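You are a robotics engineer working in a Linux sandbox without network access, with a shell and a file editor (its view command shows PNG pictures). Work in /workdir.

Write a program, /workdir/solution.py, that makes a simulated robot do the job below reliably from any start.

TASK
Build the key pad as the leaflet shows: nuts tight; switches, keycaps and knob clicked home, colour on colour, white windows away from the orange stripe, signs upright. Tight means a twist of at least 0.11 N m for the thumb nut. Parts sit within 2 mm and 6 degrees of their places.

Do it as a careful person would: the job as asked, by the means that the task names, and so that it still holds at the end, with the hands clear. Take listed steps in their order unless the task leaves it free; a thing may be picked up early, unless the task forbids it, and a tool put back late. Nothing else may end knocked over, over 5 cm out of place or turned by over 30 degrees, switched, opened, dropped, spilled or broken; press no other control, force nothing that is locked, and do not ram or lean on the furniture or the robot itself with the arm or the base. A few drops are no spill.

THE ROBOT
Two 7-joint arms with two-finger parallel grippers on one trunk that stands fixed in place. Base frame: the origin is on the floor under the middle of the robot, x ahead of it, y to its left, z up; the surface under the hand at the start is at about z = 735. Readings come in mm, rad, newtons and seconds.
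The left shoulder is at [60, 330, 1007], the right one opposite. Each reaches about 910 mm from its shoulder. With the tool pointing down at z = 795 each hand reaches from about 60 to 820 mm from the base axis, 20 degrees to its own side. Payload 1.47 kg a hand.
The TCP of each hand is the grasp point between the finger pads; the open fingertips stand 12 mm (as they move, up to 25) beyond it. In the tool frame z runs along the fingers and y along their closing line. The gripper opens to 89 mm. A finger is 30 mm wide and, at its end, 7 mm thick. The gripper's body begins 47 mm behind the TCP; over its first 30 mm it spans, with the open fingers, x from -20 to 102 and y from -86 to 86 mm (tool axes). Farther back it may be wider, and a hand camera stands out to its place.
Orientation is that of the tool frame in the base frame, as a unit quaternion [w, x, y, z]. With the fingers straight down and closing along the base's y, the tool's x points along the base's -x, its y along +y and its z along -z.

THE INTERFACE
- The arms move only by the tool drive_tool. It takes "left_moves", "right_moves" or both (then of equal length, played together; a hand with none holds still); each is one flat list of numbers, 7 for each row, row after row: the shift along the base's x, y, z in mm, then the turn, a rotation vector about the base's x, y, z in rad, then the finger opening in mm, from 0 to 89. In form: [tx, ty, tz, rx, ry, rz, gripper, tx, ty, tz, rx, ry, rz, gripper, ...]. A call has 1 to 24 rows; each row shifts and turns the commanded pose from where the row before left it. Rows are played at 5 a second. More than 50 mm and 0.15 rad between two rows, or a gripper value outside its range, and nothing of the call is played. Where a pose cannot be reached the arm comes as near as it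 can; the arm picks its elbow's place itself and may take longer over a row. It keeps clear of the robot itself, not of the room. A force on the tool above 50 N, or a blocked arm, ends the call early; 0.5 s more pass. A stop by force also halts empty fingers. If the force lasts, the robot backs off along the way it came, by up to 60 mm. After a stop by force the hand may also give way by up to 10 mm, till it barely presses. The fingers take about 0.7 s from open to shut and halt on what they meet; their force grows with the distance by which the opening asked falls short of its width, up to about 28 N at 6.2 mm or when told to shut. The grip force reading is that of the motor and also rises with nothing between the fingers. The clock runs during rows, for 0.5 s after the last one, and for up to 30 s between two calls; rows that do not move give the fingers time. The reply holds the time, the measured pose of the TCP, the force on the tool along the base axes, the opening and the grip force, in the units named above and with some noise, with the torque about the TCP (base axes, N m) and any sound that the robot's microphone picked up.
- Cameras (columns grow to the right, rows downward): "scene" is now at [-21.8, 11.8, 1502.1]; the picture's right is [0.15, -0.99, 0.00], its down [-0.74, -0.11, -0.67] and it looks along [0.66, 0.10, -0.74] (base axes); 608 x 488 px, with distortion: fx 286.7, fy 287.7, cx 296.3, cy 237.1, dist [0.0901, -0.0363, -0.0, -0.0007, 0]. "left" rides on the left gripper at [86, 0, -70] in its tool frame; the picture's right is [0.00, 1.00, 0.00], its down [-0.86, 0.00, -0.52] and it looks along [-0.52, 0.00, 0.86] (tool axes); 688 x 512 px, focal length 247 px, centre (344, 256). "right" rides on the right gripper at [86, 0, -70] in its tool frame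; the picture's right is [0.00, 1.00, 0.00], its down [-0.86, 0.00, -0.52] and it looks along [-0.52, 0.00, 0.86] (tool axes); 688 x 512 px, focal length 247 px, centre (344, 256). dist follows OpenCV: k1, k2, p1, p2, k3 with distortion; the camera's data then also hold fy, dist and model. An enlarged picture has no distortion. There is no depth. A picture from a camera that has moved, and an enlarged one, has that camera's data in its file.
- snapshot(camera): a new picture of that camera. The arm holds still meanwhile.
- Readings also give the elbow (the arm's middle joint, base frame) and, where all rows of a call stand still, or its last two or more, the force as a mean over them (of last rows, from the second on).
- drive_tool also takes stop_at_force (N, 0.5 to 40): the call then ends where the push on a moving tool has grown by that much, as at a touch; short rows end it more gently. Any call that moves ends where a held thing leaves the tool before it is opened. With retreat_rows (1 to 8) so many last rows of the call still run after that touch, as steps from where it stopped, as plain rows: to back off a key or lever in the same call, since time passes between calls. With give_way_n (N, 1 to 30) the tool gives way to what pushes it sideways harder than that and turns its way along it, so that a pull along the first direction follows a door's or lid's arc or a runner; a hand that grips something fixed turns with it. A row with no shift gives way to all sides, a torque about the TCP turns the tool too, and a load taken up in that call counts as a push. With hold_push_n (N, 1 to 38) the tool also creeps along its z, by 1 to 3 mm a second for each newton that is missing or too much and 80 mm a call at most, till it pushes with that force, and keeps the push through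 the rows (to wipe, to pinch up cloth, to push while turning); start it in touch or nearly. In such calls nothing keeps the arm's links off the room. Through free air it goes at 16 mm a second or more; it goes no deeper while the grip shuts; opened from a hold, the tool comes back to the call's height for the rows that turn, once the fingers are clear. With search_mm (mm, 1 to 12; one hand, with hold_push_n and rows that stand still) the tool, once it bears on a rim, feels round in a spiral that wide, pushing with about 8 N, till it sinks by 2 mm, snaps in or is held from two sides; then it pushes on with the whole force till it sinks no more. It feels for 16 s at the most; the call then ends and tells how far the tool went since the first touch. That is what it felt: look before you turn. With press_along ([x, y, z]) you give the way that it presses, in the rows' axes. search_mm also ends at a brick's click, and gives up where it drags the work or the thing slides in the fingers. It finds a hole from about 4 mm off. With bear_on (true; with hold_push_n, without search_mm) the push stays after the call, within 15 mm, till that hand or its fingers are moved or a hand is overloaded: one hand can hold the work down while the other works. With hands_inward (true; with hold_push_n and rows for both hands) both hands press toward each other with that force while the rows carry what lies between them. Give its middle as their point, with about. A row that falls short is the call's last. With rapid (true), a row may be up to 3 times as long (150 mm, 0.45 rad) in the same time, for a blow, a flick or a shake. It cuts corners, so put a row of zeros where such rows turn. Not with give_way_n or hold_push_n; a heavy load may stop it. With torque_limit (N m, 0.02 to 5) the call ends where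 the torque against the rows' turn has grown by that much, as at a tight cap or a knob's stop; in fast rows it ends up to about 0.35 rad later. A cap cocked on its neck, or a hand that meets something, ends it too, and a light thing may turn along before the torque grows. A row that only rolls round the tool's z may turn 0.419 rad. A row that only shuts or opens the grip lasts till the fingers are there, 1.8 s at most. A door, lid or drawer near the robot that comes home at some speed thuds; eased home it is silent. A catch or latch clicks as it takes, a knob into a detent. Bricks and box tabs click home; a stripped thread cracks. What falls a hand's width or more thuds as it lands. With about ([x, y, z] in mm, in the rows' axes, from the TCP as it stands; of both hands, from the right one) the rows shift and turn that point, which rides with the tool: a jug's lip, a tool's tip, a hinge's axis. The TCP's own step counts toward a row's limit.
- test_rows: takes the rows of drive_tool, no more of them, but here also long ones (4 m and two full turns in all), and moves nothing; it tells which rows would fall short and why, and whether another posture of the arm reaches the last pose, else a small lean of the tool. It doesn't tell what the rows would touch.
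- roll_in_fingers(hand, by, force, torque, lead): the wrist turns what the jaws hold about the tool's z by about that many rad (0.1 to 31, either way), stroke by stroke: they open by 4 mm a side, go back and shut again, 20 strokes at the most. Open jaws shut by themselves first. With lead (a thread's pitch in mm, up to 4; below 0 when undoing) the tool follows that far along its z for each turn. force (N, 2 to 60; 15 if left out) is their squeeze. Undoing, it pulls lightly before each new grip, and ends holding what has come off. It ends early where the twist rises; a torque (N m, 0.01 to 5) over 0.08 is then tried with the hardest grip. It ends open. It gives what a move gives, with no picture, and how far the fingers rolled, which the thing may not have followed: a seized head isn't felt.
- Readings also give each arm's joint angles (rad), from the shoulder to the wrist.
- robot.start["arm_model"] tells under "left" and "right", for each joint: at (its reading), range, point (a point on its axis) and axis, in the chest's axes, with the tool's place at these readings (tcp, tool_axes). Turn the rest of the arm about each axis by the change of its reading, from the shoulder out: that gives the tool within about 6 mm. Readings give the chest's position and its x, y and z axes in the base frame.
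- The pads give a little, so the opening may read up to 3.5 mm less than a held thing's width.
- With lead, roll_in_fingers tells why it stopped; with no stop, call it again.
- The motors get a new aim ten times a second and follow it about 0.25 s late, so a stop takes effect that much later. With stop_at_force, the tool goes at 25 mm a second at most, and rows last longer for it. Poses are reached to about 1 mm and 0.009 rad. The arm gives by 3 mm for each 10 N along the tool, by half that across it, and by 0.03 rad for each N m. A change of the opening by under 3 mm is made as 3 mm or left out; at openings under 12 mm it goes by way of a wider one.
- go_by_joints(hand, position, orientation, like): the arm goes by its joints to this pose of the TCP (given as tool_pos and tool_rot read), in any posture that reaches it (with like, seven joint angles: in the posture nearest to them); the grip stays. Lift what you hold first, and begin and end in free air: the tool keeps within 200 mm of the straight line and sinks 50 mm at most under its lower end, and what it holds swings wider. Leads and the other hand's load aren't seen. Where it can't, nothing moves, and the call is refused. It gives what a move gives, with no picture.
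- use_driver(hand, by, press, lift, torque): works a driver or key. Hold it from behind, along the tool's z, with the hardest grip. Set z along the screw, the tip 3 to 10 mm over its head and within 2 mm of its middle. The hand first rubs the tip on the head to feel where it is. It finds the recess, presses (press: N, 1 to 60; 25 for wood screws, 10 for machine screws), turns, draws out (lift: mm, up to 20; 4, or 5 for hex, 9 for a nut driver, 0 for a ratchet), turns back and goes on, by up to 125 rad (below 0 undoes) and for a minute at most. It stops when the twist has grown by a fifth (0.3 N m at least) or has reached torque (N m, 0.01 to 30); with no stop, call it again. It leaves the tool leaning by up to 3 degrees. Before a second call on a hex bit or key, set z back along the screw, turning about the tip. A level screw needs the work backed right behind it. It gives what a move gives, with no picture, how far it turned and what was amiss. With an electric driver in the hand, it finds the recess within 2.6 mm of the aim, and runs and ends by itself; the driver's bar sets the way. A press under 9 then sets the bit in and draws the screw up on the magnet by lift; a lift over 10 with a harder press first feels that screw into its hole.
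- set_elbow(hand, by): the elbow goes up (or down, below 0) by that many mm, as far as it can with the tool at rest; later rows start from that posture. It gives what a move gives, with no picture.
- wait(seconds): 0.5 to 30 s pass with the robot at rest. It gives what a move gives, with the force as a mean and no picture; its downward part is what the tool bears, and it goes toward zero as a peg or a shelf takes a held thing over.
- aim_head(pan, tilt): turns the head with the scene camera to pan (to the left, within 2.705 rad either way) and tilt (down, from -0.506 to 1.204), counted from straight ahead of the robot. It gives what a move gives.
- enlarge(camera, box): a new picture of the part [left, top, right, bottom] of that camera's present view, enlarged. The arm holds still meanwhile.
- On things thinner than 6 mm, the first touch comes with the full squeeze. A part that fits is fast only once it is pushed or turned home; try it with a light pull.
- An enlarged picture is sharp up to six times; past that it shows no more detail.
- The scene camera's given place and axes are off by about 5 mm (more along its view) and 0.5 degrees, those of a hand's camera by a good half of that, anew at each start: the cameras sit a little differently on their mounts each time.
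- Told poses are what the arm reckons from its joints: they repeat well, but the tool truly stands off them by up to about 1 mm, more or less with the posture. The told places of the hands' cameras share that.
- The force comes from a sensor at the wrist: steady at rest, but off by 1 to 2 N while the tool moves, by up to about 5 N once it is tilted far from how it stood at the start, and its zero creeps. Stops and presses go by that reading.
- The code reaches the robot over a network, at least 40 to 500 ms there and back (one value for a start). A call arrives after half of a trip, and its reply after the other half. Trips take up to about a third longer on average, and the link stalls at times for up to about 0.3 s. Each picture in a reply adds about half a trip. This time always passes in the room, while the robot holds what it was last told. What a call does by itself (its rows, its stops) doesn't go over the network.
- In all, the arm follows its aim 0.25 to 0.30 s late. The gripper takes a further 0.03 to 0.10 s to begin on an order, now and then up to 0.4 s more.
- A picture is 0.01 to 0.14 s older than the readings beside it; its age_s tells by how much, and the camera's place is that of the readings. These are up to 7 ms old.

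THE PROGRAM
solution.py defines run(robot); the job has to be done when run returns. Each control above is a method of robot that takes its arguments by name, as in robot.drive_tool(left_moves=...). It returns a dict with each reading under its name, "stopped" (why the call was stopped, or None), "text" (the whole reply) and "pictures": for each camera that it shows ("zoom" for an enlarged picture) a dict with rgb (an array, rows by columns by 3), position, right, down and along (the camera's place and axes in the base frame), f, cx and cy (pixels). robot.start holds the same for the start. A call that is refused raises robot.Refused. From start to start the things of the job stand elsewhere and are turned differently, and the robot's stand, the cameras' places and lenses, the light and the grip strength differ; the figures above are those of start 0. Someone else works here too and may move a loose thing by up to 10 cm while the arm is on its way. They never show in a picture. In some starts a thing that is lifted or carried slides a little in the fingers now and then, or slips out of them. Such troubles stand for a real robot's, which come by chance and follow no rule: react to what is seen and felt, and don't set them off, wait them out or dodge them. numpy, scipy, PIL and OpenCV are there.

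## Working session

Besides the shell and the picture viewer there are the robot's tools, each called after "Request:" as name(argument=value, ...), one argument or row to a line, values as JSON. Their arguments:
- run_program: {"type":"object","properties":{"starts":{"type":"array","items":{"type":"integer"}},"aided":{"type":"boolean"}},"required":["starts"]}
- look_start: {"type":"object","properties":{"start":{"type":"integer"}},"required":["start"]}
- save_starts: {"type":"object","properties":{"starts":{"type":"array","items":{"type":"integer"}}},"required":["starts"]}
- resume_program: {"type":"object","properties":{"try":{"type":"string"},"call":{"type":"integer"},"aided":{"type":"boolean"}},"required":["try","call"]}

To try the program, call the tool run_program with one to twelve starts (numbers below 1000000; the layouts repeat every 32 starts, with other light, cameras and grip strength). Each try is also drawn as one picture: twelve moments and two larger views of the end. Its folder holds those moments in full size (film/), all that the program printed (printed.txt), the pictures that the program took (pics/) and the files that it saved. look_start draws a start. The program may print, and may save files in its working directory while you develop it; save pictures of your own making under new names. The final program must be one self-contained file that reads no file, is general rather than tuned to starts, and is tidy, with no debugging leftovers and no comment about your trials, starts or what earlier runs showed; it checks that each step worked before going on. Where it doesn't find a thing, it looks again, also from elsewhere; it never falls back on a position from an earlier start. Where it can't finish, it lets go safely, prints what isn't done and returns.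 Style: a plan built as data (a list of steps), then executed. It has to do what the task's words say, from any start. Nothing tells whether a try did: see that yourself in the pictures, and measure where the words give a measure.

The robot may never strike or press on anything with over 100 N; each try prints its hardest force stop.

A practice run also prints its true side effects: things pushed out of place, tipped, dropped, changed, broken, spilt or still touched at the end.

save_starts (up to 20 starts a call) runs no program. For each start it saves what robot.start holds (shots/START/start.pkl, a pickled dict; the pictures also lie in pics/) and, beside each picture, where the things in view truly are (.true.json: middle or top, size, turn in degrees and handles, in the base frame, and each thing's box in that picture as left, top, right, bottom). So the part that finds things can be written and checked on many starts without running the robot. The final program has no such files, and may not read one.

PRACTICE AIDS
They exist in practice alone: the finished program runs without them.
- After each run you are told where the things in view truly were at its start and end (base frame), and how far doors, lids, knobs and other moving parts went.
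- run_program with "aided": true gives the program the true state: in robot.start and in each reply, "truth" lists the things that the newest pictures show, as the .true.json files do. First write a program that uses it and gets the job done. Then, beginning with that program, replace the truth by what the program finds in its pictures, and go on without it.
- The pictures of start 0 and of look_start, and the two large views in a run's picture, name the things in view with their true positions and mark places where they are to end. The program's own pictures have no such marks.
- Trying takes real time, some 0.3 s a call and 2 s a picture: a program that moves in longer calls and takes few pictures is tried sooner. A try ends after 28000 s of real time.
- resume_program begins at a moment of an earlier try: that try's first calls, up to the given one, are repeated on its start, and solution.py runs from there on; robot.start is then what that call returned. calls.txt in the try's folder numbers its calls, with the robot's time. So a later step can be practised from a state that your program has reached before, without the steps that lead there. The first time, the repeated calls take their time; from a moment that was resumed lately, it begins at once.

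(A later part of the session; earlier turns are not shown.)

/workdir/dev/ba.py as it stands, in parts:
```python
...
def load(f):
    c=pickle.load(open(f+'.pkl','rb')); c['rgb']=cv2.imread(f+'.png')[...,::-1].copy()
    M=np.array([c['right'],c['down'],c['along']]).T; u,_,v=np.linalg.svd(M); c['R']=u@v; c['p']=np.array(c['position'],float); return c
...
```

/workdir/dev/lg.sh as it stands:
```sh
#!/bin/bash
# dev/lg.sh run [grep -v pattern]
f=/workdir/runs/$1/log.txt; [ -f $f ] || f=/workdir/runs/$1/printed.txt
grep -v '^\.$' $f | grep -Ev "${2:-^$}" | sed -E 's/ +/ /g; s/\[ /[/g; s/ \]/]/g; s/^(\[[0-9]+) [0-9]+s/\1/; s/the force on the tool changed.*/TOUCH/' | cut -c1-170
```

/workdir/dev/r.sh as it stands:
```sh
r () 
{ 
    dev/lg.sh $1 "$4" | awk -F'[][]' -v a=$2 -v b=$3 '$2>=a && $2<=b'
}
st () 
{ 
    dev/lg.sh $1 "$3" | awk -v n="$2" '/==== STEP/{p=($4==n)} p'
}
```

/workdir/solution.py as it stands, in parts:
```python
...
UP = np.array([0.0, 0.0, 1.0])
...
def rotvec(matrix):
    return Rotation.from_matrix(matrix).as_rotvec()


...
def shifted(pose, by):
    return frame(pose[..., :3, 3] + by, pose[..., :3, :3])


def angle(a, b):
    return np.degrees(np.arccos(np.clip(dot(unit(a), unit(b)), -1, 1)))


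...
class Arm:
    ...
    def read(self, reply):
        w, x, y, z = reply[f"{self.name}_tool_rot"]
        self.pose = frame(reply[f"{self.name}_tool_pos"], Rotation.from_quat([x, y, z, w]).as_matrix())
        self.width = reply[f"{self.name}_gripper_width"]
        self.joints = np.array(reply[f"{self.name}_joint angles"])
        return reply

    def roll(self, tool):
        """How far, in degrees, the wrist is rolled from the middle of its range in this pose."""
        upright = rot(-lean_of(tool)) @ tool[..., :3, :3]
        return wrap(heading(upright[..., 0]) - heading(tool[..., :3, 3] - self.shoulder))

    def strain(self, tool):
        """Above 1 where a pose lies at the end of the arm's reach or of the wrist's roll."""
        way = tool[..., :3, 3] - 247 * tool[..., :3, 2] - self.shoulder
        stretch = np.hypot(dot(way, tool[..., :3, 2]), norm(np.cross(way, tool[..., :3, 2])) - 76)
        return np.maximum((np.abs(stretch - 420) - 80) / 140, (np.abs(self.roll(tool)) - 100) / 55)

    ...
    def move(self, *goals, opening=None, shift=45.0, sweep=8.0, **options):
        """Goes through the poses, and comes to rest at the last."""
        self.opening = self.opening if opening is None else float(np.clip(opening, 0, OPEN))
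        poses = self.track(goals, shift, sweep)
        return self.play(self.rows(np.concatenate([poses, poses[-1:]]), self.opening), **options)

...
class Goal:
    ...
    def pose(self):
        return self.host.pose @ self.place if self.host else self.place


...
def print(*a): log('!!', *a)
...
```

```bash
cd /workdir; for n in board plate; do echo $n; grep -h "locate $n .*OFFSET" runs/02[123]_*/log.txt | sed 's/.*OFFSET//; s/|.*//' | tr '\n' ' '; echo; done; . dev/r.sh; st 022_start34 2 'in hand|state|unreach' | cut -c1-150; st 023_start20 3 'in hand|state|unreach|roll_' | cut -c1-150;  st 023_start20 4 'in hand|state|unreach|roll_' | cut -c1-150
```

```text
board
 [ 1.2 -0.1  0.4]   [0.5 7.  5.2]   [1.1 0.4 3. ]   [ 0.9 -0.4  0.8]   [ 0.7 -0.7  0.8]   [ 1.2 -0.2  1. ]   [1.1 5.9 6.4]   [ 0.6 -0.3  0.5]   [0.3 6.8 6.5]   [ 1.3 -0.2  0.5]   [ 0.4 -0.6  0.4]   [ 0.4 -0.6  0.6]   [ 0.3 -0.4  0.5]   [0.3 0.1 0.7]   [ 0.9 -1.4  0.6]   [ 0.7 -0.2  0.4]   [ 0.7 -0.7  0.5]   [ 0.5 -1.1  0.2]   [ 0.6 -0.   0.3]   [ 0.5 -0.8  0.3]   [2.6 5.9 5.9]   [1.4 0.5 0.4]   [ 0.6 -0.8  0.5]   [1.  1.  2.6]   [ 0.3 -0.6  0.5]   [0.5 1.9 1.4]   [0.6 0.3 2.6]   [ 0.9 -0.8  0.8]  
plate
 [ 1.4 -1.   1. ]   [ 1.4 -0.   0.8]   [0.6 5.1 4.6]   [ 0.7 -1.   1.1]   [ 0.7 -0.5  0.4]   [1.2 1.2 0.7]   [ 0.1 -0.1  0.7]   [ 0.9 -0.1  0.6]   [ 0.8 -1.   0.4]   [ 0.5 -1.4  0.4]   [ 0.3 -0.1  0.1]   [ 1.  -0.4  0.4]   [ 0.7 -1.1  0.6]   [0.9 5.8 4.5]   [ 0.1 -0.4  0.4]   [ 0.4 -0.8  0.3]   [ 1.6 -0.8  1.3]   [ 0.2 -0.2  0.2]   [0.8 2.1 1.8]   [1.2 1.  1. ]   [ 0.5 -0.6  0.8]   [ 0.7 -0.9  0.2]   [2.  3.6 2. ]   [ 0.5 -0.1  0.5]   [ 0.7 -0.5  2.2]   [ 1.4 -0.2  0.4]  
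[138] ==== STEP 2 plate
[141] UNWIND left [2.4 0.8 -2.7 2.6 0.3 1.3 -1.1] -> [-0.2 -0.7 -0. 2.6 -0. 1.2 -0.8]
[147] locate plate r s1.37 known [802.3 -89.5 749.3] t0 y-94 moved [0.2 -0.3 0.4] | err [-0.7 -0.5 -1.2] true t0 y-94.0
[148] grasp worth 51 w56+20 lean 30 rel 30 at [-2.2 3.5 26.7] strain 0.99 roll -125 way 1
[150] hover e0.69 shift [0.8 -0.4 1.]
[158] refit base e[0.65, 0.74] [0.7 1.3 -0.1] dyaw -0.0 z 734.7
[160] lined up [-0.2 -0.3 17.4] rise 3.0
[161] drive {'stop_at_force': 5} [422.6, -20.4, 788.9] F [-0.3, 0.6, 0.5] w 57.6 TOUCH
[161] lowered on base [-0.9 0.8 7.7]
[170] refit base e[0.63, 0.66] [0.2 -1.1 0.2] dyaw -0.1 z 735.0
[170] locate plate r s1.32 known [421.3 -1. 762.2] t5 y-89 moved [0.5 -0.5 -2.2] OFFSET [0.9 5.8 4.5] | err [0.3 0.2 -0.3] true t4 y-89.0
[171] grasp worth 95 w56+14 lean 5 rel 0 at [-0.3 0. 20.9] strain -0.50 roll 48 way 1
[173] hover e0.87 shift [-0.5 -1.5 -0.2]
[181] refit base e[0.63, 0.66] [-0.4 -1.1 -0.3] dyaw 0.1 z 734.7
[185] lined up [0.5 -0.2 17.] rise 1.6
[186] lowered on base [-0.5 0.3 0.]
[194] refit base e[0.7, 0.67] [0. 0.4 0.] dyaw -0.1 z 734.7
[194] locate plate r s1.18 known [420. -2.2 755.8] t0 y-90 moved [-0.4 0.3 -0.6] OFFSET [0.1 -0.4 0.4] | err [-0. -1.2 -0.8] true t0 y-90.0
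[235] ==== STEP 3 left nut
[241] locate left nut r s1.37 known [647.5 -49.6 738.7] t0 y46 moved [-0.5 0.8 2.7] 
[242] grasp worth 100 w19+10 lean 0 rel 0 at [-0.1 0. 29.] strain 0.54 roll 41 way 1
[244] hover e0.90 shift [-0.4 -0. -0.]
[252] refit base e[0.65, 0.69] [-0.6 -0.2 0.3] dyaw 0.4 z 735.3
[254] refit base e[0.67, 0.67] [0. -0.2 -0.7] dyaw -0.2 z 734.6
[256] refit base e[0.68, 0.61] [0.2 0.2 -0.1] dyaw 0.0 z 734.5
[256] lined up [0.1 -0.5 10.] rise 0.0
[257] drive {'stop_at_force': 5} [400.9, 72.6, 795.3] F [-1.1, -0.5, -0.3] w 18.5 TOUCH
[257] lowered on base [-0.5 -0.4 5.9]
[265] refit base e[0.66, 0.76] [-0.9 0.6 -0.1] dyaw -0.2 z 734.4
[265] locate left nut r s1.30 known [400.2 73.7 765.8] t0 y-177 moved [-0.6 1. -1.1] OFFSET [0.6 5.2 0.5] 
[330] refit base e[0.72, 0.72] [0.7 -0.8 0.] dyaw -0.0 z 734.4
[330] locate left nut r s1.03 known [400.9 72.3 761.3] t1 y71 moved [0.5 -1.3 -4.5] OFFSET [1. 0.7 0.6] 
[330] ==== STEP 4 right nut
[336] locate right nut r s1.13 known [641. 0.4 739.6] t1 y50 moved [-1.1 1.1 2.9] 
[337] grasp worth 99 w19+10 lean 1 rel 0 at [0. 0. 27.9] strain 0.66 roll -9 way 1
[339] hover e0.00 shift [0. 0. 0.]
[339] !! right nut: the right nut is no longer there
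[373] survey; missing []
[381] locate right nut r s1.36 known [709.8 -62.3 737.9] t0 y-143 moved [-1.5 0.1 -0.1] 
[382] grasp worth 94 w19+10 lean 5 rel 5 at [5.2 -0. 28.7] strain 0.70 roll -1 way 1
[384] hover e0.87 shift [0.1 0.1 -0.]
[392] refit base e[0.67, 0.69] [-0.7 0.6 0.7] dyaw -0.2 z 734.4
[394] refit base e[0.72, 0.64] [0.1 -0.3 -0.2] dyaw -0.0 z 734.2
[394] lined up [-0.4 0.3 10.4] rise 0.0
[395] drive {'stop_at_force': 5} [393.9, -78.3, 793.6] F [-0.2, 0.1, 0.3] w 18.7 TOUCH
[395] lowered on base [-0.2 0.1 4.5]
[405] refit base e[0.69, 0.69] [0.4 0.1 0.5] dyaw 0.1 z 734.7
[405] locate right nut r s1.21 known [399.6 -75.3 766.4] t1 y2 moved [-0.2 -0.3 1.5] OFFSET [0.7 5.5 1.2] 
[472] refit base e[0.72, 0.72] [0.4 -0.1 0.2] dyaw -0.2 z 734.9
[472] locate right nut r s1.11 known [400. -75.7 761.4] t1 y-148 moved [0.3 -0.4 -5.] OFFSET [0.8 0.1 1.5] 
```

```bash
cd /workdir; . dev/r.sh; r 023_start21 352 395 'zzz' | cut -c1-200 | head -30; sed -n '372,382p' runs/023_start21/calls.txt | cut -c1-260; cat src/h_plan.py | sed -n 1,140p
```

```text
[352] -- state (cpu 118 real 2462) [1. 0.2 -0.4 2.3 0.1 0.7 0.6] [-0.3 -0.7 0. 2.6 0. 1.2 -0.8]
[358] refit base e[0.68, 0.68] [-0. -0.7 0.4] dyaw -0.1 z 735.6
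[358] locate green switch l s2.39 known [416.1 43.2 763.4] t1 y-91 moved [0. -0. -0.2] OFFSET [0.4 1.3 1.] 
[358] ==== STEP 6 yellow switch
[358] -- state (cpu 121 real 2478) [1. -0.1 -0.5 2.7 -0. 0.2 -1.5] [-0.3 -0.7 0. 2.6 0. 1.2 -0.8]
[364] locate yellow switch l s1.35 TURN? [562.9 347.6 756.8] t110 y78 moved [1.5 0.3 1.7] 
[365] grasp worth 17 w16+10 lean 10 rel 100 at [-10.8 0. 22.5] strain -0.40 roll 74 way 1
[367] hover e0.83 shift [0.5 -0.9 0.4]
[372] in hand w15.6 e0.78 s0.52/0.53 known [0.6 -0.1 -0.3] [0.1 -1. 0.3]
[378] drive {} [454.5, 227.3, 773.0] F [-0.1, -0.3, 1.0] w 15.6 the force on the tool passed its
[378] !! yellow switch: the left hand was stopped: stopped in row 2 (left hand): the force on the tool passed its limit at 67 N (the readings are from after the stop); th
[383] REFUSED go_by_joints it found no way there; nothing moved
[383] !! yellow switch: it found no way there; nothing moved
[385] REFUSED go_by_joints it found no way there; nothing moved
[385] !! yellow switch: it found no way there; nothing moved
[387] REFUSED go_by_joints it found no way there; nothing moved
[387] !! yellow switch: it found no way there; nothing moved
[389] REFUSED go_by_joints it found no way there; nothing moved
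[389] !! yellow switch: it found no way there; nothing moved
[391] REFUSED go_by_joints it found no way there; nothing moved
[391] !! yellow switch: it found no way there; nothing moved
[393] REFUSED go_by_joints it found no way there; nothing moved
[393] !! yellow switch: it found no way there; nothing moved
[395] REFUSED go_by_joints it found no way there; nothing moved
[395] !! yellow switch: it found no way there; nothing moved
372 833.8 s enlarge
373 835.0 s test_rows
374 838.6 s drive_tool
375 839.9 s drive_tool
376 841.0 s drive_tool
377 842.0 s drive_tool
378 843.2 s drive_tool
379 844.4 s wait
380 847.0 s drive_tool
381 847.4 s test_rows
382 852.1 s drive_tool
# ---------------------------------------------------------------- room for the hand

class Relief:
    """The height of the things above each spot of the table."""
    CORNER, PITCH, SIZE = np.array([200.0, -650.0]), 0.5, np.array([1900, 3000])

    def __init__(self, things):
        heights = np.full(self.SIZE, TABLE, np.float32)
        solids = [solid for thing in things if thing.pose is not None for solid in thing.placed().solids if not solid[3]]
        for corners, planes, _, _ in solids:
            (x0, x1), (y0, y1) = self.cells(np.array([corners.min(0), corners.max(0)]))
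            spots = np.moveaxis(np.mgrid[x0:x1 + 1, y0:y1 + 1], 0, -1) * self.PITCH + self.CORNER
            enter, leave = pierce(planes, np.pad(spots, [(0, 0), (0, 0), (0, 1)]), UP)
            patch = heights[x0:x1 + 1, y0:y1 + 1]
            patch[:] = np.maximum(patch, np.where(enter < leave, leave, 0))
        self.grown = {0: heights}

    def cells(self, points):
        cell = np.clip(np.rint((points[..., :2] - self.CORNER) / self.PITCH), 0, self.SIZE - 1).astype(int)
        return cell[..., 0], cell[..., 1]

    def above(self, points, margin):
        """How high the points are above everything within a margin around them."""
        if margin not in self.grown:
            size = 2 * round(margin / self.PITCH) + 1
            self.grown[margin] = cv2.dilate(self.grown[0], cv2.getStructuringElement(cv2.MORPH_ELLIPSE, (size, size)))
        return points[..., 2] - self.grown[margin][self.cells(points)]

    def room(self, tool, width, margin):
        """How far the hand could sink from this pose, or these, with a margin around its fingers."""
        fingers, rest = hand_points(round(width))
        return min(self.above(apply(tool, fingers), margin).min(), self.above(apply(tool, rest), 6).min() - 4)

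    def rested(self, thing):
        """The thing's pose, moved onto the table or a tray's floor if it seems to be a little above or below it."""
        lowest = apply(thing.pose, thing.shape.corners)[:, 2].min()
        gap = self.above(np.r_[thing.middle[:2], lowest], 0)
        return shifted(thing.pose, -gap * UP * (gap < 2.5 and lowest - gap < TABLE + TRAY_FLOOR + 1))

    def open_spots(self):
        """Spots on the near part of the table, each with how far it is from anything."""
        free = cv2.distanceTransform((self.grown[0][::4, ::4] <= TABLE).astype(np.uint8), cv2.DIST_L2, 5) * 4 * self.PITCH
        spots = raised(np.array(list(product(range(400, 561, 20), range(-330, 481, 30)))), TABLE)
        return spots, free[tuple(cell // 4 for cell in self.cells(spots))]


def skin(box, pitch):
    lines = [np.linspace(low, high, int(np.ceil((high - low) / pitch)) + 1) for low, high in box.T]
    points = np.array(list(product(*lines)))
    points = points[np.any((points == box[0]) | (points == box[1]), axis=1)]
    return np.vstack([points, points * [1, -1, 1]])


@cache
def hand_points(width):
    """Points on the fingers' ends, and sparser ones on the rest of the hand."""
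    boxes = hand_boxes(width)
    return np.vstack([skin(boxes[0], 2.6), skin(boxes[1], 4)]), np.vstack([skin(box, 12) for box in boxes[2:]])


def hand_corners(width):
    boxes = hand_boxes(width)
    boxes[2:] += [[-5], [5]]
    return np.vstack([skin(box, 999) for box in boxes])


def routes(arm, relief, goal, opening):
    """Lists of poses that bring the hand and its load to a goal clear of everything, the shortest first."""
    def at(pose, height, x=np.inf):
        return frame(np.clip(pose[:3, 3], [0, -np.inf, height], [x, np.inf, np.inf]), pose[:3, :3])

    def clearance(poses):
        load = relief.above(apply(poses @ arm.grip, arm.load.shape.points), 6).min() if arm.load else np.inf
        return min(load, *(relief.room(poses, width, 6) for width in {opening, arm.opening}))

    ends = np.array([arm.pose, goal])
    least, most = min(clearance(ends) - 1, 12), max(arm.strain(ends).max() + 0.02, 1)
    ways = [[goal]] + [[at(arm.pose, height), at(goal, height), goal] for height in (830, 870, 930)]
    ways += [[at(arm.pose, 850), at(arm.pose, height, 450), at(goal, height, 450), at(goal, 850), goal] for height in (900, 1000)]
    for way in ways:
        poses = arm.track(way, 12, 4)
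        if arm.strain(poses).max() <= most and clearance(poses) >= least:
            yield way


# ---------------------------------------------------------------- choosing where to put a thing

LEANS = np.arange(-30, 61, 5.0)
YAWS = np.arange(0, 360, 15.0)
# A switch cannot stand on its peg: from the tilt at which it is let go, the tilt at which it is likely to end.
SWITCH_SETTLES = {0: 80, 25: 50, 33: 35, 40: 38, 44: 80, 51: 70, 53: 55, 56: 75, 110: 110, 140: 115, 150: 170, 180: 180}


@dataclass
class Goal:
    """A place for a thing, or a stack of places to choose from: on the host that takes it, or on the table."""
    place: np.ndarray
    seat: Seat
    host: Thing = None
    worth: float = 0.0
    rise: float = 0.0       # how high above it the thing is let go

    @property
    def pose(self):
        return self.host.pose @ self.place if self.host else self.place


def leaned(yaw, lean):
    """The axes of a tool that is leaned about its closing line, camera up."""
    return rot_z(yaw) @ DOWN @ turn((0, 1, 0), lean)


def headroom(grips, width, seat):
    """For parts held with these grips: how high the fingers keep each above a seat, and how the hand leans there.

    A part that is held far from its middle, or only just, cannot be aimed well enough, and gets no height that would do.
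    """
    tools = inverse(grips)
    lowest = (tools[:, 2, :3] @ hand_corners(width).T).min(1) + tools[:, 2, 3]
    central = norm(apply(tools, [0, 0, tip(width)])[:, :2]) < 48
    return np.where(central & (lowest < seat.firm), np.maximum(seat.floor + 0.7 - lowest, 0), 99), angle(tools[:, :3, 2], -UP)


def laying(thing, grips, width):
    """For each grip and each of the LEANS: what laying the thing on the table like that is worth, and its drop."""
    ups = leaned(0.0, LEANS)[:, 2]
    local = ups @ grips[:, :3, :3]
    corners = np.vstack([thing.shape.corners[np.argmin(thing.shape.corners @ way)] for way in ASPECTS[::20]])
    lowest = np.min([local @ corner for corner in np.unique(corners, axis=0)], axis=0) + grips[:, :3, 3] @ ups.T
    drop = np.maximum(lowest - (ups @ hand_corners(width).T).min(1) + 0.8, 0)
    tilt = np.degrees(np.arccos(np.clip(local[..., 2], -1, 1)))
    tilt = np.interp(tilt, *zip(*SWITCH_SETTLES.items())) if thing.kind is SWITCH else tilt
    return np.where(drop <= ON_TABLE.drop, 40 - 0.4 * tilt - 1.5 * drop - 0.05 * np.abs(LEANS), -99), drop


def seatings(arm, relief, grip, width, offer, slack=0):
    """Those places of an offer where the hand has room with this grip, the easiest first."""
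    (rise,), (lean,) = headroom(grip[None], width, offer.seat)
    if rise <= offer.seat.drop + slack and lean <= offer.seat.lean + 5 * slack:
        tools = shifted(offer.pose @ inverse(grip), rise * UP)
```

```bash
cd /workdir; sed -n 141,294p src/h_plan.py
```

```text
        strain = arm.strain(tools)
        for k in np.argsort(np.maximum(strain, 0.5) + np.abs(arm.roll(tools) - arm.roll(arm.pose)) / 500)[:30]:
            if strain[k] < 1 + 0.05 * slack and all(relief.room(tools[k], w, 0 if slack else 1) > 0.3 - 2 * slack
                                                    for w in (width, width + 5)):
                yield Goal(offer.place[k], offer.seat, offer.host, rise=rise)


def layings(arm, relief, width, wish):
    """Places on the open table for the thing in the hand, from which it is easy to take up again."""
    def places(lean, drop, spot):
        poses = frame(axes=leaned(YAWS, lean)) @ arm.grip
        shift = spot - apply(poses, shape.middle)
        shift[:, 2] = TABLE + drop - apply(poses[0], shape.corners)[:, 2].min()
        poses = shifted(poses, shift)
        tools = poses @ inverse(arm.grip)
        again = frame(spot, leaned(heading(poses[:, :3, 2]), min(tilt_of(poses[0]), 50)))
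        strain = np.maximum(arm.strain(tools), arm.strain(again) if tilt_of(poses[0]) > 15 else 0)
        easiest = np.argsort(np.maximum(strain, 0.4) + np.abs(arm.roll(tools) - arm.roll(arm.pose)) / 500)[:6:2]
        return [poses[j] for j in easiest if arm.strain(tools[j]) < 1 and relief.room(shifted(tools[j], 5 * UP), width + 6, 6) > 0]

    shape = arm.load.shape
    (worths,), (drops,) = laying(arm.load, arm.grip[None], width)
    spots, free = relief.open_spots()
    spots = spots[np.argsort(norm(spots[:, :2] - wish) + 20 * np.maximum(shape.radius + 50 - free, 0))[:24:3]]
    for k in np.argsort(drops / 100 - worths)[:8]:
        yield from islice((Goal(pose, ON_TABLE) for spot in spots for pose in places(LEANS[k], drops[k], spot)), 6)


# ---------------------------------------------------------------- choosing a grasp

def grasps(thing, hold, count):
    """Random ways to close on a hold: the tool's poses, the widths between the pads, and what speaks against each."""
    def either(values, chance):
        return values * (RANDOM.uniform(size=count) < chance)

    steps = {0: 72, 1: 2, 4: 4}[thing.kind.symmetry]
    piece = thing.pose[:3, :3] @ rot_z(RANDOM.integers(steps, size=count) * 360 / steps)
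    slide = RANDOM.uniform(-1, 1, count) * hold.slide
    centres = apply(thing.pose, np.outer(slide, [1, 0, 0]) + hold.centre)
    normal = piece[:, :, hold.across] * RANDOM.choice([-1, 1], (count, 1))
    yaw = heading(normal) - 90 + either(RANDOM.normal(0, 28 if thing.shape.fine else 10, count), 0.3)
    cant = (90 - angle(normal, UP)) * (1 - either(RANDOM.uniform(size=count), 0.5)) + either(RANDOM.normal(0, 9, count), 0.25)
    lean = either(RANDOM.choice(LEANS, count), 0.75)
    axes = rot_z(yaw) @ turn((1, 0, 0), cant) @ leaned(0.0, lean)
    askew = angle(axes[:, :, 1], normal)
    widths = np.abs((axes[:, None, :, 1] @ piece)[:, 0]) @ hold.size
    if thing.kind.symmetry == 0:
        widths = np.minimum(widths, max(hold.size) + 2)
    least, wished, most = hold.bite
    uneven = np.abs((normal[:, None] @ axes)[:, 0]) * hold.size[hold.across] / 2
    depth = RANDOM.uniform(least, most, count) + uneven[:, 2]
    aside = either(RANDOM.uniform(-13, 13, count), 0.85)
    local = np.c_[aside, np.zeros(count), tip(hold.size[hold.across]) - depth]
    bite = np.minimum(depth - uneven[:, 2], FINGER_HALF - 1 - np.abs(aside))
    cost = (hold.cost + 3 * np.maximum(wished - bite, 0) + 0.7 * askew + 0.15 * np.abs(aside) + 0.1 * np.abs(slide)
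            + 0.06 * np.abs(lean) + 0.4 * np.maximum(lean - 45, 0) + 0.2 * np.abs(cant))
    keep = (bite >= least) & (np.abs(cant) < 35) & (askew < 52) & (widths < OPEN - 5)
    return frame(centres - (axes @ local[..., None])[..., 0], axes)[keep], widths[keep], cost[keep]


def way_in(tool):
    """The direction nearest to straight up in which the open fingers slide off what stands between them."""
    return unit(UP - tool[2, 1] * tool[:3, 1])


def gripped(thing, hold, tool):
    """The thing's pose in the tool's frame once the pads have squared and centred it."""
    grip = inverse(tool) @ thing.pose
    across = grip[1, :3] * (UP if hold.across == 2 else 1 - UP)
    if thing.kind.symmetry:
        across *= np.abs(across) == np.abs(across).max()
    squaring = swing(grip[:3, :3] @ across, np.array([0, 1, 0]))
    return nudged(grip, np.r_[0, -apply(grip, hold.centre)[1], 0, squaring], hold.centre)


@dataclass
class Grasp:
    tool: np.ndarray
    hold: Hold
    opening: float
    worth: float

    @property
    def width(self):
        return self.hold.size[self.hold.across]


def ranked_grasps(thing, arm, relief, offers):
    """Grasps for which the hand has room, best first: those that serve an offer, or else lay the thing out better."""
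    options = []
    for hold in 3 * thing.kind.holds[:1] + thing.kind.holds:
        tools, widths, cost = grasps(thing, hold, 15000)
        width, strain = hold.size[hold.across], arm.strain(tools)
        tight = RANDOM.uniform(size=len(tools)) < 0.5
        openings = np.minimum(widths + np.where(tight, 5.5, 10 if thing.shape.fine else 14), OPEN)
        tips = np.array(list(product(np.linspace(-1, 1, 5) * FINGER_HALF, (-1, 1), (0, 1))))
        tips = np.stack(np.broadcast_arrays(tips[:, 0], tips[:, 1] * (openings[:, None] / 2 + 7 * tips[:, 2]),
                                            tip(openings)[:, None]), axis=-1)
        keep = (strain < 1) & (relief.above(apply(tools, tips), 1).min(1) > 0.7)
        tools, widths, openings, tight = tools[keep], widths[keep], openings[keep], tight[keep]
        cost = cost[keep] + 20 * np.maximum(strain[keep] - 0.6, 0) + 8 * tight + 0.01 * np.abs(arm.roll(tools) - arm.roll(arm.pose))
        grips = inverse(tools) @ thing.pose
        goals = [(laying(thing, grips, width)[0].max(1), None)]
        for offer in offers:
            rise, lean = headroom(grips, width, offer.seat)
            worths = offer.worth - 2.5 * rise - 8 * lean / offer.seat.lean
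            goals.append((np.where((rise <= offer.seat.drop) & (lean <= offer.seat.lean), worths, -99), offer))
        for worths, offer in goals:
            options += [(Grasp(tools[k], hold, openings[k], worths[k] - cost[k]), 1 if tight[k] else 2, offer)
                        for k in np.argsort(cost - worths)[:2500] if worths[k] > -99]
    for grasp, margin, offer in sorted(options, key=lambda option: -option[0].worth):
        tool, grip = grasp.tool, inverse(grasp.tool) @ thing.pose
        if (all(relief.room(tool, width, margin) > 0.7 for width in (grasp.opening, grasp.width))
                and relief.room(shifted(tool, np.outer([8, 20, 35], way_in(tool))), grasp.opening, margin) > 0.7
                and (offer is None or any(seatings(arm, relief, grip, grasp.width, offer)))):
            yield grasp


def pushes(thing, arm, relief):
    """Ways to push a part toward open ground with the shut fingers, the surest first: where they start, and the stroke."""
    corners, ways, own = apply(thing.pose, thing.shape.corners), level(YAWS), Relief([thing])
    paths = raised(corners[:, :2], corners[:, 2].min() + 3) + np.multiply.outer([6, 12, 20], ways)[:, :, None]
    free = sum((relief.above(paths, margin) > 0).mean((0, 2)) for margin in (0, 6, 12))
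    options = []
    for k, lean in zip(RANDOM.integers(len(ways), size=12000), RANDOM.choice(LEANS, 12000)):
        spot = RANDOM.choice(corners) - 8 * ways[k] + RANDOM.uniform(-6, 6, 3)
        tool = frame(spot, leaned(RANDOM.uniform(0, 360), lean)) @ frame((FINGER_HALF * np.sign(lean), 0, -tip(0)))
        path = shifted(tool, np.outer(np.arange(0, 21, 4), ways[k]))
        if own.room(tool, 0, 1) > 1 and (bite := -own.room(path[2], 0, 0)) > 1.5 and relief.room(path, 0, 1) > 1:
            if arm.strain(path).max() < 0.95:
                options.append((free[k] + min(bite, 8) / 12 - abs(lean) / 200, tool, 20 * ways[k]))
    return [option[1:] for option in sorted(options, key=lambda option: -option[0])]


# ---------------------------------------------------------------- choosing a place to look from

def viewpoints(arm, relief, point, distance, before):
    """Poses from which the camera sees a point, best first; before holds the ways from which it was seen already."""
    sights = ASPECTS[ASPECTS[:, 2] > 0.78]
    sights = sights[relief.above(point + sights[:, None] * np.arange(22, distance, 4)[:, None], 1).min(1) > 0]
    outward = np.cross(unit((point - arm.shoulder) * [1, 1, 0]), UP)
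    yaws = heading(arm.pose[:3, 1]) - 90 + np.arange(0, 360, 30)
    axes = np.concatenate([attitude(yaws, outward * np.radians(lean)) for lean in (0, 22)])
    sights, axes = np.repeat(sights, len(axes), axis=0), np.tile(axes, (len(sights), 1, 1))
    tools = frame(point + distance * sights - axes @ CAMERA[:3, 3], axes)
    x, y, z = apply(inverse(tools @ CAMERA), point).T
    worth = (RANDOM.normal(0, 0.1, len(tools)) - turn_between(tools, arm.pose) / 90 - norm(tools[:, :3, 3] - arm.pose[:3, 3]) / 500
             - np.abs(angle(sights, UP) - 26) / 20 - np.hypot(x, y + 0.25 * z) / np.abs(z) - np.maximum(arm.strain(tools), 0.6))
    for sight in before:
        worth += np.minimum(angle(sights, sight), 50) / 10
    keep = (np.abs(x) < 0.85 * z) & (y > -0.65 * z) & (y < 0) & (arm.strain(tools) < 0.95)
    return (tool for tool in tools[keep][np.argsort(-worth[keep])] if relief.room(tool, arm.opening, 6) > 15)
```

```bash
cd /workdir; cat dev/ed.py
cat src/[a-z]_*.py > solution.py; cat >> solution.py <<'E'

def run(robot):
    np.set_printoptions(precision=2, suppress=True, linewidth=200)
    a = Arm(robot, 'left') if 'chest position' in robot.start else None
    def show(t): print(t, a.pose[:3,3], np.degrees(rotvec(a.pose[:3,:3] @ p0[:3,:3].T)), a.joints)
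    p0 = a.pose; a.opening = 5.65; print('lean', angle(p0[:3,2], -UP), p0[:3,2], 'strain', a.strain(p0), 'roll', a.roll(p0)); show('start')
    goal = shifted(p0, -10 * UP)
    for k in range(4):
        a.move(goal, shift=15); show('move')
    for k in range(3):
        a.read(robot.wait(seconds=.5)); show('wait')
E
```

```text
import re
def sub(f,a,b,n=1):
    s=open(f).read(); assert s.count(a)>=1,(f,a); assert n==0 or s.count(a)==n,(f,a,s.count(a)); open(f,'w').write(s.replace(a,b))
def cut(f,a,b,new=''):
    s=open(f).read(); i=s.index(a); j=s.index(b,i+1); open(f,'w').write(s[:i]+new+s[j:])
```

Request:
resume_program(
  try="023_start21",
  call=374,
  aided=true,
)

```text
start 21: the program ran to its end; ended at 846 s after 7 calls; force stops 0; side effects: pad nut1 is still touched; pad switch yellow is still touched; picture: runs/024_start21/film.png
truly, at the start (base frame, mm): key pad base middle [602.0, 153.0, 752.0], turned -93.0 degrees; circuit board middle [698.0, 384.0, 762.0], turned -93.0 degrees; switch plate middle [689.0, -86.0, 753.0], turned -93.0 degrees; thumb nut middle [637.0, -5.0, 745.0], turned -180.0 degrees; thumb nut middle [532.0, 1.0, 745.0], turned 10.0 degrees; red key switch middle [779.0, 431.0, 743.0], turned 160.0 degrees; red keycap middle [578.0, -58.0, 745.0], turned -93.0 degrees; orange key switch middle [644.0, 432.0, 748.0], turned 157.0 degrees; orange keycap middle [595.0, -174.0, 745.0], turned 96.0 degrees; yellow key switch middle [563.0, 349.0, 755.0], turned -102.0 degrees; yellow keycap middle [533.0, -33.0, 745.0], turned -93.0 degrees; green key switch middle [535.0, 446.0, 747.0], turned -2.0 degrees; green keycap middle [576.0, -104.0, 745.0], turned -93.0 degrees; blue key switch middle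 [532.0, 413.0, 747.0], turned -168.0 degrees; blue keycap middle [578.0, 10.0, 745.0], turned 78.0 degrees; purple key switch middle [551.0, 505.0, 742.0], turned -97.0 degrees
truly, at the end (base frame, mm): key pad base middle [400.0, 54.0, 752.0], turned -91.0 degrees; circuit board middle [401.0, 54.0, 766.0], turned -91.0 degrees; switch plate middle [401.0, 55.0, 759.0], turned -90.0 degrees; thumb nut middle [401.0, 128.0, 767.0], turned -179.0 degrees; thumb nut middle [399.0, -20.0, 767.0], turned 0.0 degrees; red keycap middle [578.0, -58.0, 745.0], turned -93.0 degrees; orange key switch middle [644.0, 432.0, 748.0], turned 157.0 degrees; orange keycap middle [595.0, -174.0, 745.0], turned 96.0 degrees; yellow key switch middle [460.0, 242.0, 758.0], turned 60.0 degrees; yellow keycap middle [533.0, -33.0, 745.0], turned -93.0 degrees; green key switch middle [417.0, 44.0, 763.0], turned -90.0 degrees; green keycap middle [576.0, -104.0, 745.0], turned -93.0 degrees; blue key switch middle [532.0, 413.0, 747.0], turned -168.0 degrees; blue keycap middle [578.0, 10.0, 745.0], turned 78.0 degrees; purple key switch middle [551.0, 505.0, 742.0], turned -97.0 degrees; purple keycap middle [511.0, -104.0, 745.0], turned 60.0 degrees
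lean 59.83500690115605 [ 0.43  0.75 -0.5 ] strain -0.008593768685262506 roll 74.9624775433864
start [451.3 226.1 787.5] [0. 0. 0.] [ 2.05  1.25 -1.2   2.44  0.31  0.62  1.68]
move [451.8 227.1 777.3] [-0.26  0.14  0.04] [ 2.04  1.26 -1.18  2.43  0.33  0.6   1.69]
move [451.3 227.3 778. ] [-0.03  0.03  0.3 ] [ 2.04  1.26 -1.18  2.43  0.33  0.61  1.69]
move [451.7 227.  778.2] [ 0.19 -0.01 -0.06] [ 2.04  1.26 -1.18  2.43  0.32  0.61  1.69]
move [451.7 227.  777.6] [-0.21  0.06  0.02] [ 2.04  1.26 -1.18  2.43  0.33  0.6   1.69]
wait [451.7 227.  777.6] [-0.21  0.06  0.02] [ 2.04  1.26 -1.18  2.43  0.33  0.6   1.69]
wait [451.6 227.  777.6] [-0.21  0.06  0.02] [ 2.04  1.26 -1.18  2.43  0.33  0.6   1.69]
wait [451.6 227.  777.6] [-0.21  0.06  0.02] [ 2.04  1.26 -1.18  2.43  0.33  0.6   1.69]
```

```bash
cd /workdir; grep -n "def hand_boxes" -B12 -A24 src/c_models.py; ls runs/024_start21 runs/024_start21/film | head -30
```

```text
113-
114-CAMERA = frame((85.85, 0, -70.14), unit([[0, 1, 0], [-0.856, 0, -0.517], [-0.517, 0, 0.856]]).T)
115-LENS = 247.4
116-OPEN = 89.0
117-FINGER_HALF = 15.5
118-
119-
120-def tip(width):
121-    """How far the fingertips stand beyond the TCP at an opening."""
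122-    return np.interp(width, [0, 20, 40, 60, 75, 89], [24.4, 25.2, 23.9, 21.1, 17.3, 12.2])
123-
124-
125:def hand_boxes(width):
126-    """Boxes (low corner, high corner): plate, rib, knuckle and link of a finger, then the body."""
127-    y, z = width / 2, tip(width)
128-    return np.array([[(-FINGER_HALF, y, z - 39), (FINGER_HALF, y + 7, z)], [(-9, y + 7, z - 45), (9, y + 14, z - 11)],
129-                     [(-15, y, z - 56), (15, y + 20, z - 36)], [(-15, y + 5, -56), (15, y + 42, z - 50)],
130-                     [(-38, 0, -170), (38, 75, -50)], [(38, 0, -95), (102, 30, -47)], [(-60, 0, -300), (60, 60, -170)]])
131-
132-
133-def hand_covers(width):
134-    """The corners of those boxes that stand in the hand camera's picture."""
135-    grown = hand_boxes(width)[:5] + np.array([[-1.0], [1.0]])
136-    grown[4, 0, 2] = -62
137-    return [np.array(list(product(*box.T))) * [1, side, 1] for box in grown for side in (-1, 1)]
138-
139-
140-def finger_outline():
141-    """The lines along which the camera sees the wide open fingers stand out."""
142-    s, facing = Shape(1.0), unit([1, 0, -1])
143-    for side in (-1, 1):
144-        for a, b in [((15.4, 51.3, 8.4), (15.4, 51.3, -2.6)), ((15.4, 47.2, 10.45), (15.4, 50.3, 10.45)),
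145-                     ((11, 44.4, 11.67), (-10, 44.4, 11.67)), ((-15.15, 44.4, 5.5), (-15.15, 44.4, -17.5))]:
146-            s.edge(np.array(a) * [1, side, 1], np.array(b) * [1, side, 1], facing, facing, False, 1.0)
147-    s.mark(rectangle(0, 0, 30, 89), 0, "any", 0).done().middle = CAMERA[:3, 3]
148-    return s
149-
runs/024_start21:
calls.txt
film
film.png
printed.txt
solution.py

runs/024_start21/film:
00_0s.png
01_22s.png
02_86s.png
03_110s.png
04_147s.png
05_189s.png
06_267s.png
07_332s.png
08_426s.png
09_532s.png
10_738s.png
11_846s.png
```

View /workdir/runs/024_start21/film.png

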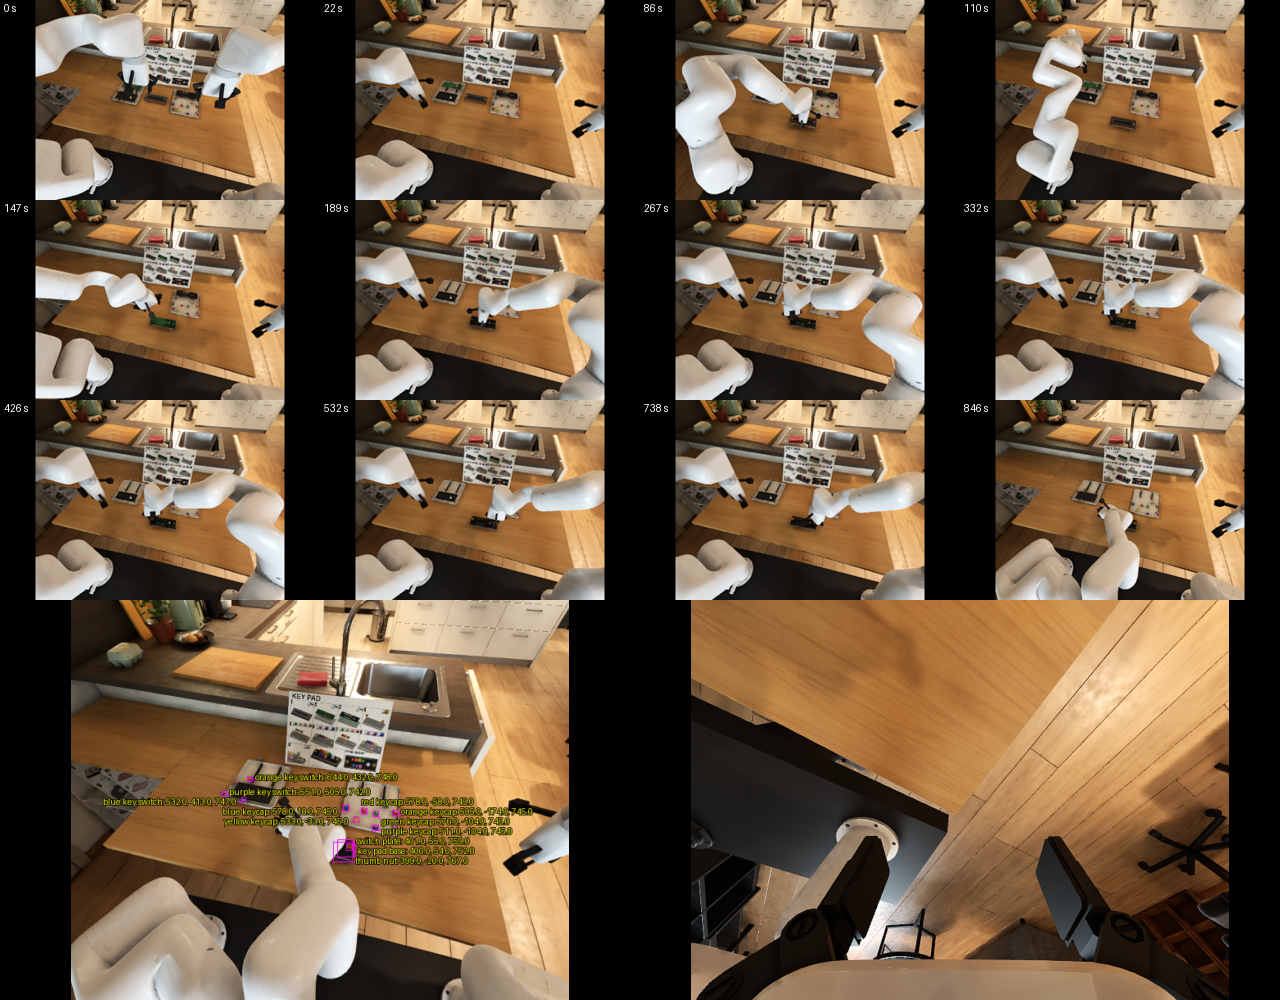

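```bash
cd /workdir; cat dev/kin.py | head -40; python - <<'E'
import pickle,numpy as np
np.set_printoptions(precision=2,suppress=True,linewidth=200)
S=pickle.load(open('shots/0/start.pkl','rb')); m=S['arm_model']['left']
print(m.keys() if hasattr(m,'keys') else type(m)); print(str(m)[:1200])
E
```

```text
import numpy as np, pickle
from scipy.spatial.transform import Rotation as Rot
class Kin:
    def __init__(s,m,chest):
        s.q0=np.array(m['at']); s.pt=np.array(m['point'])+chest; s.ax=np.array(m['axis']); s.ax/=np.linalg.norm(s.ax,axis=1)[:,None]
        s.tcp=np.array(m['tcp'])+chest; s.R0=np.array(m['tool_axes']).T; s.rng=np.array(m['range'])
    def fk(s,q):
        R=np.eye(3); t=np.zeros(3); P=[];A=[]
        for i in range(7):
            p=R@s.pt[i]+t; a=R@s.ax[i]; P.append(p);A.append(a)
            Ri=Rot.from_rotvec(a*(q[i]-s.q0[i])).as_matrix(); R=Ri@R; t=Ri@(t-p)+p
        return R@s.tcp+t,R@s.R0,np.array(P),np.array(A)
    def ik(s,p,R,q,n=100):
        q=np.array(q,float)
        for _ in range(n):
            pp,RR,P,A=s.fk(q); e=np.r_[p-pp,300*Rot.from_matrix(R@RR.T).as_rotvec()]
            if np.linalg.norm(e)<.05: break
            J=np.vstack([np.cross(A,pp-P).T,300*A.T]); d=J.T@np.linalg.solve(J@J.T+100*np.eye(6),e)
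            q=np.clip(q+d/max(1,abs(d).max()/.2),s.rng[:,0],s.rng[:,1])
        return q,np.linalg.norm(e)
if __name__=='__main__':
    st=pickle.load(open('shots/0/start.pkl','rb'))
    from exlib import *
    np.set_printoptions(precision=2,suppress=True)
    for h,tg in(('left',[640,139,770]),('right',[620,-70,770])):
        k=Kin(st['arm_model'][h],np.array(st['chest position']))
        qs=np.linspace(-.05,3.1,300); d=[np.linalg.norm(k.fk(np.r_[k.q0[:3],x,k.q0[4:]])[2][4]-k.pt[0]) for x in qs]; print('max',max(d),qs[np.argmax(d)])
        for sg in(1,-1):
            q=k.q0
            for yaw in range(0,361,45):
                q,e=k.ik(np.array(tg),Rz(sg*yaw)@DOWN,q); print(h,sg*yaw,q,round(e,1))
dict_keys(['at', 'range', 'point', 'axis', 'slides', 'tcp', 'tool_axes'])
{'at': [0.83566, -0.40439, -0.21729, 2.04448, -0.08552, 1.494, -2.49914], 'range': [[-3.05433, 3.05433], [-2.02458, 2.05949], [-3.05433, 3.05433], [-0.05236, 3.15905], [-3.05433, 3.05433], [-1.65806, 3.10669], [-3.05433, 3.05433]], 'point': [[60.0, 330.0, 0.0], [60.0, 330.0, 0.0], [-17.3, 415.5, 269.4], [22.7, 388.1, 289.5], [304.9, 185.3, 340.0], [304.9, 185.3, 340.0], [365.7, 139.9, 242.9]], 'axis': [[0.0, 0.0, -1.0], [0.7418, 0.6706, 0.0], [0.2638, -0.2918, -0.9194], [0.5914, 0.8019, -0.0848], [-0.7984, 0.5971, 0.0776], [0.5989, 0.8008, 0.0004], [0.0004, -0.0008, 1.0]], 'slides': [False, False, False, False, False, False, False], 'tcp': [365.7, 140.0, 93.1], 'tool_axes': [[-1.0, -0.0003, 0.0004], [-0.0003, 1.0, 0.0008], [-0.0004, 0.0008, -1.0]]}
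```

```bash
cd /workdir; rm -f /tmp/a.png; python - <<'E'
import cv2
a=cv2.imread('runs/024_start21/film/11_846s.png'); print(a.shape); b=cv2.imread('runs/024_start21/film/01_22s.png'); c=cv2.imread('runs/024_start21/film/04_147s.png')
import numpy as np
f=lambda im,x,y:cv2.resize(im[y:y+220,x:x+220],None,fx=2.8,fy=2.8,interpolation=cv2.INTER_CUBIC)
cv2.imwrite('/tmp/a.png',np.hstack([f(a,190,200),f(b,0,100),f(c,110,150)]))
E
```

```text
(400, 640, 3)Traceback (most recent call last):
  File "<stdin>", line 5, in <module>
    return _nx.concatenate(arrs, 1, dtype=dtype, casting=casting)
           ~~~~~~~~~~~~~~~^^^^^^^^^^^^^^^^^^^^^^^^^^^^^^^^^^^^^^^
ValueError: all the input array dimensions except for the concatenation axis must match exactly, but along dimension 0, the array at index 0 has size 560 and the array at index 1 has size 616
```

View /tmp/a.png

```text
The path /tmp/a.png does not exist. Please provide a valid path.
```

```bash
cd /workdir; rm -f /tmp/a.png; python - <<'E'
import cv2,sys,pickle
import numpy as np
a=cv2.imread('runs/024_start21/film/11_846s.png'); b=cv2.imread('runs/024_start21/film/01_22s.png'); c=cv2.imread('runs/024_start21/film/04_147s.png')
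f=lambda im,x,y:cv2.resize(im[y:y+200,x:x+200],None,fx=3,fy=3,interpolation=cv2.INTER_CUBIC)
cv2.imwrite('/tmp/a.png',np.hstack([f(a,210,170),f(b,60,70),f(c,170,110)]))
sys.path.insert(0,'dev'); from kin import *
np.set_printoptions(precision=2,suppress=True,linewidth=200)
st=pickle.load(open('shots/0/start.pkl','rb')); k=Kin(st['arm_model']['left'],np.array(st['chest position']))
p,R,P,A=k.fk(np.array([2.04,1.26,-1.18,2.43,0.33,0.6,1.69])); print(p,R,P,A,sep='\n')
for n in ([401,128,773],[399,-20,773]): print((np.array(n)-[451.7,227,777.6])@R)
print((P-p)@R)
E
cat runs/023_start21/log.txt | head -3 | cut -c1-200
```

```text
[453.25 224.96 779.41]
[[ 0.24  0.87  0.44]
 [ 0.45 -0.5   0.74]
 [ 0.86  0.01 -0.51]]
[[  59.9   329.9  1007.1 ]
 [  59.9   329.9  1007.1 ]
 [ -66.28   81.07 1096.68]
 [ -25.75   53.73 1077.61]
 [ 282.14   83.53  911.38]
 [ 282.14   83.53  911.38]
 [ 387.72  113.8   855.49]]
[[ 0.    0.   -1.  ]
 [ 0.89 -0.45  0.  ]
 [ 0.43  0.85 -0.31]
 [ 0.47  0.08  0.88]
 [-0.83 -0.3   0.47]
 [ 0.34  0.38  0.86]
 [-0.44 -0.74  0.51]]
[-60.42   5.56 -93.33]
[-126.91   77.87 -204.05]
[[ 147.45 -389.62 -209.83]
 [ 147.45 -389.62 -209.83]
 [  83.02 -373.05 -495.2 ]
 [  64.24 -324.56 -488.07]
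 [   9.07  -75.4  -246.84]
 [   9.07  -75.4  -246.84]
 [   0.06    0.02 -149.8 ]]
[0] ==== STEP 0 base
[35] survey; missing []
[35] -- state (cpu 55 real 208) [ 0.2 -0.8 -0.4  2.6 -0.3  1.3 -0.5] [ 0.1 -0.3  0.1  2.4 -0.1  0.7  0.2]
```

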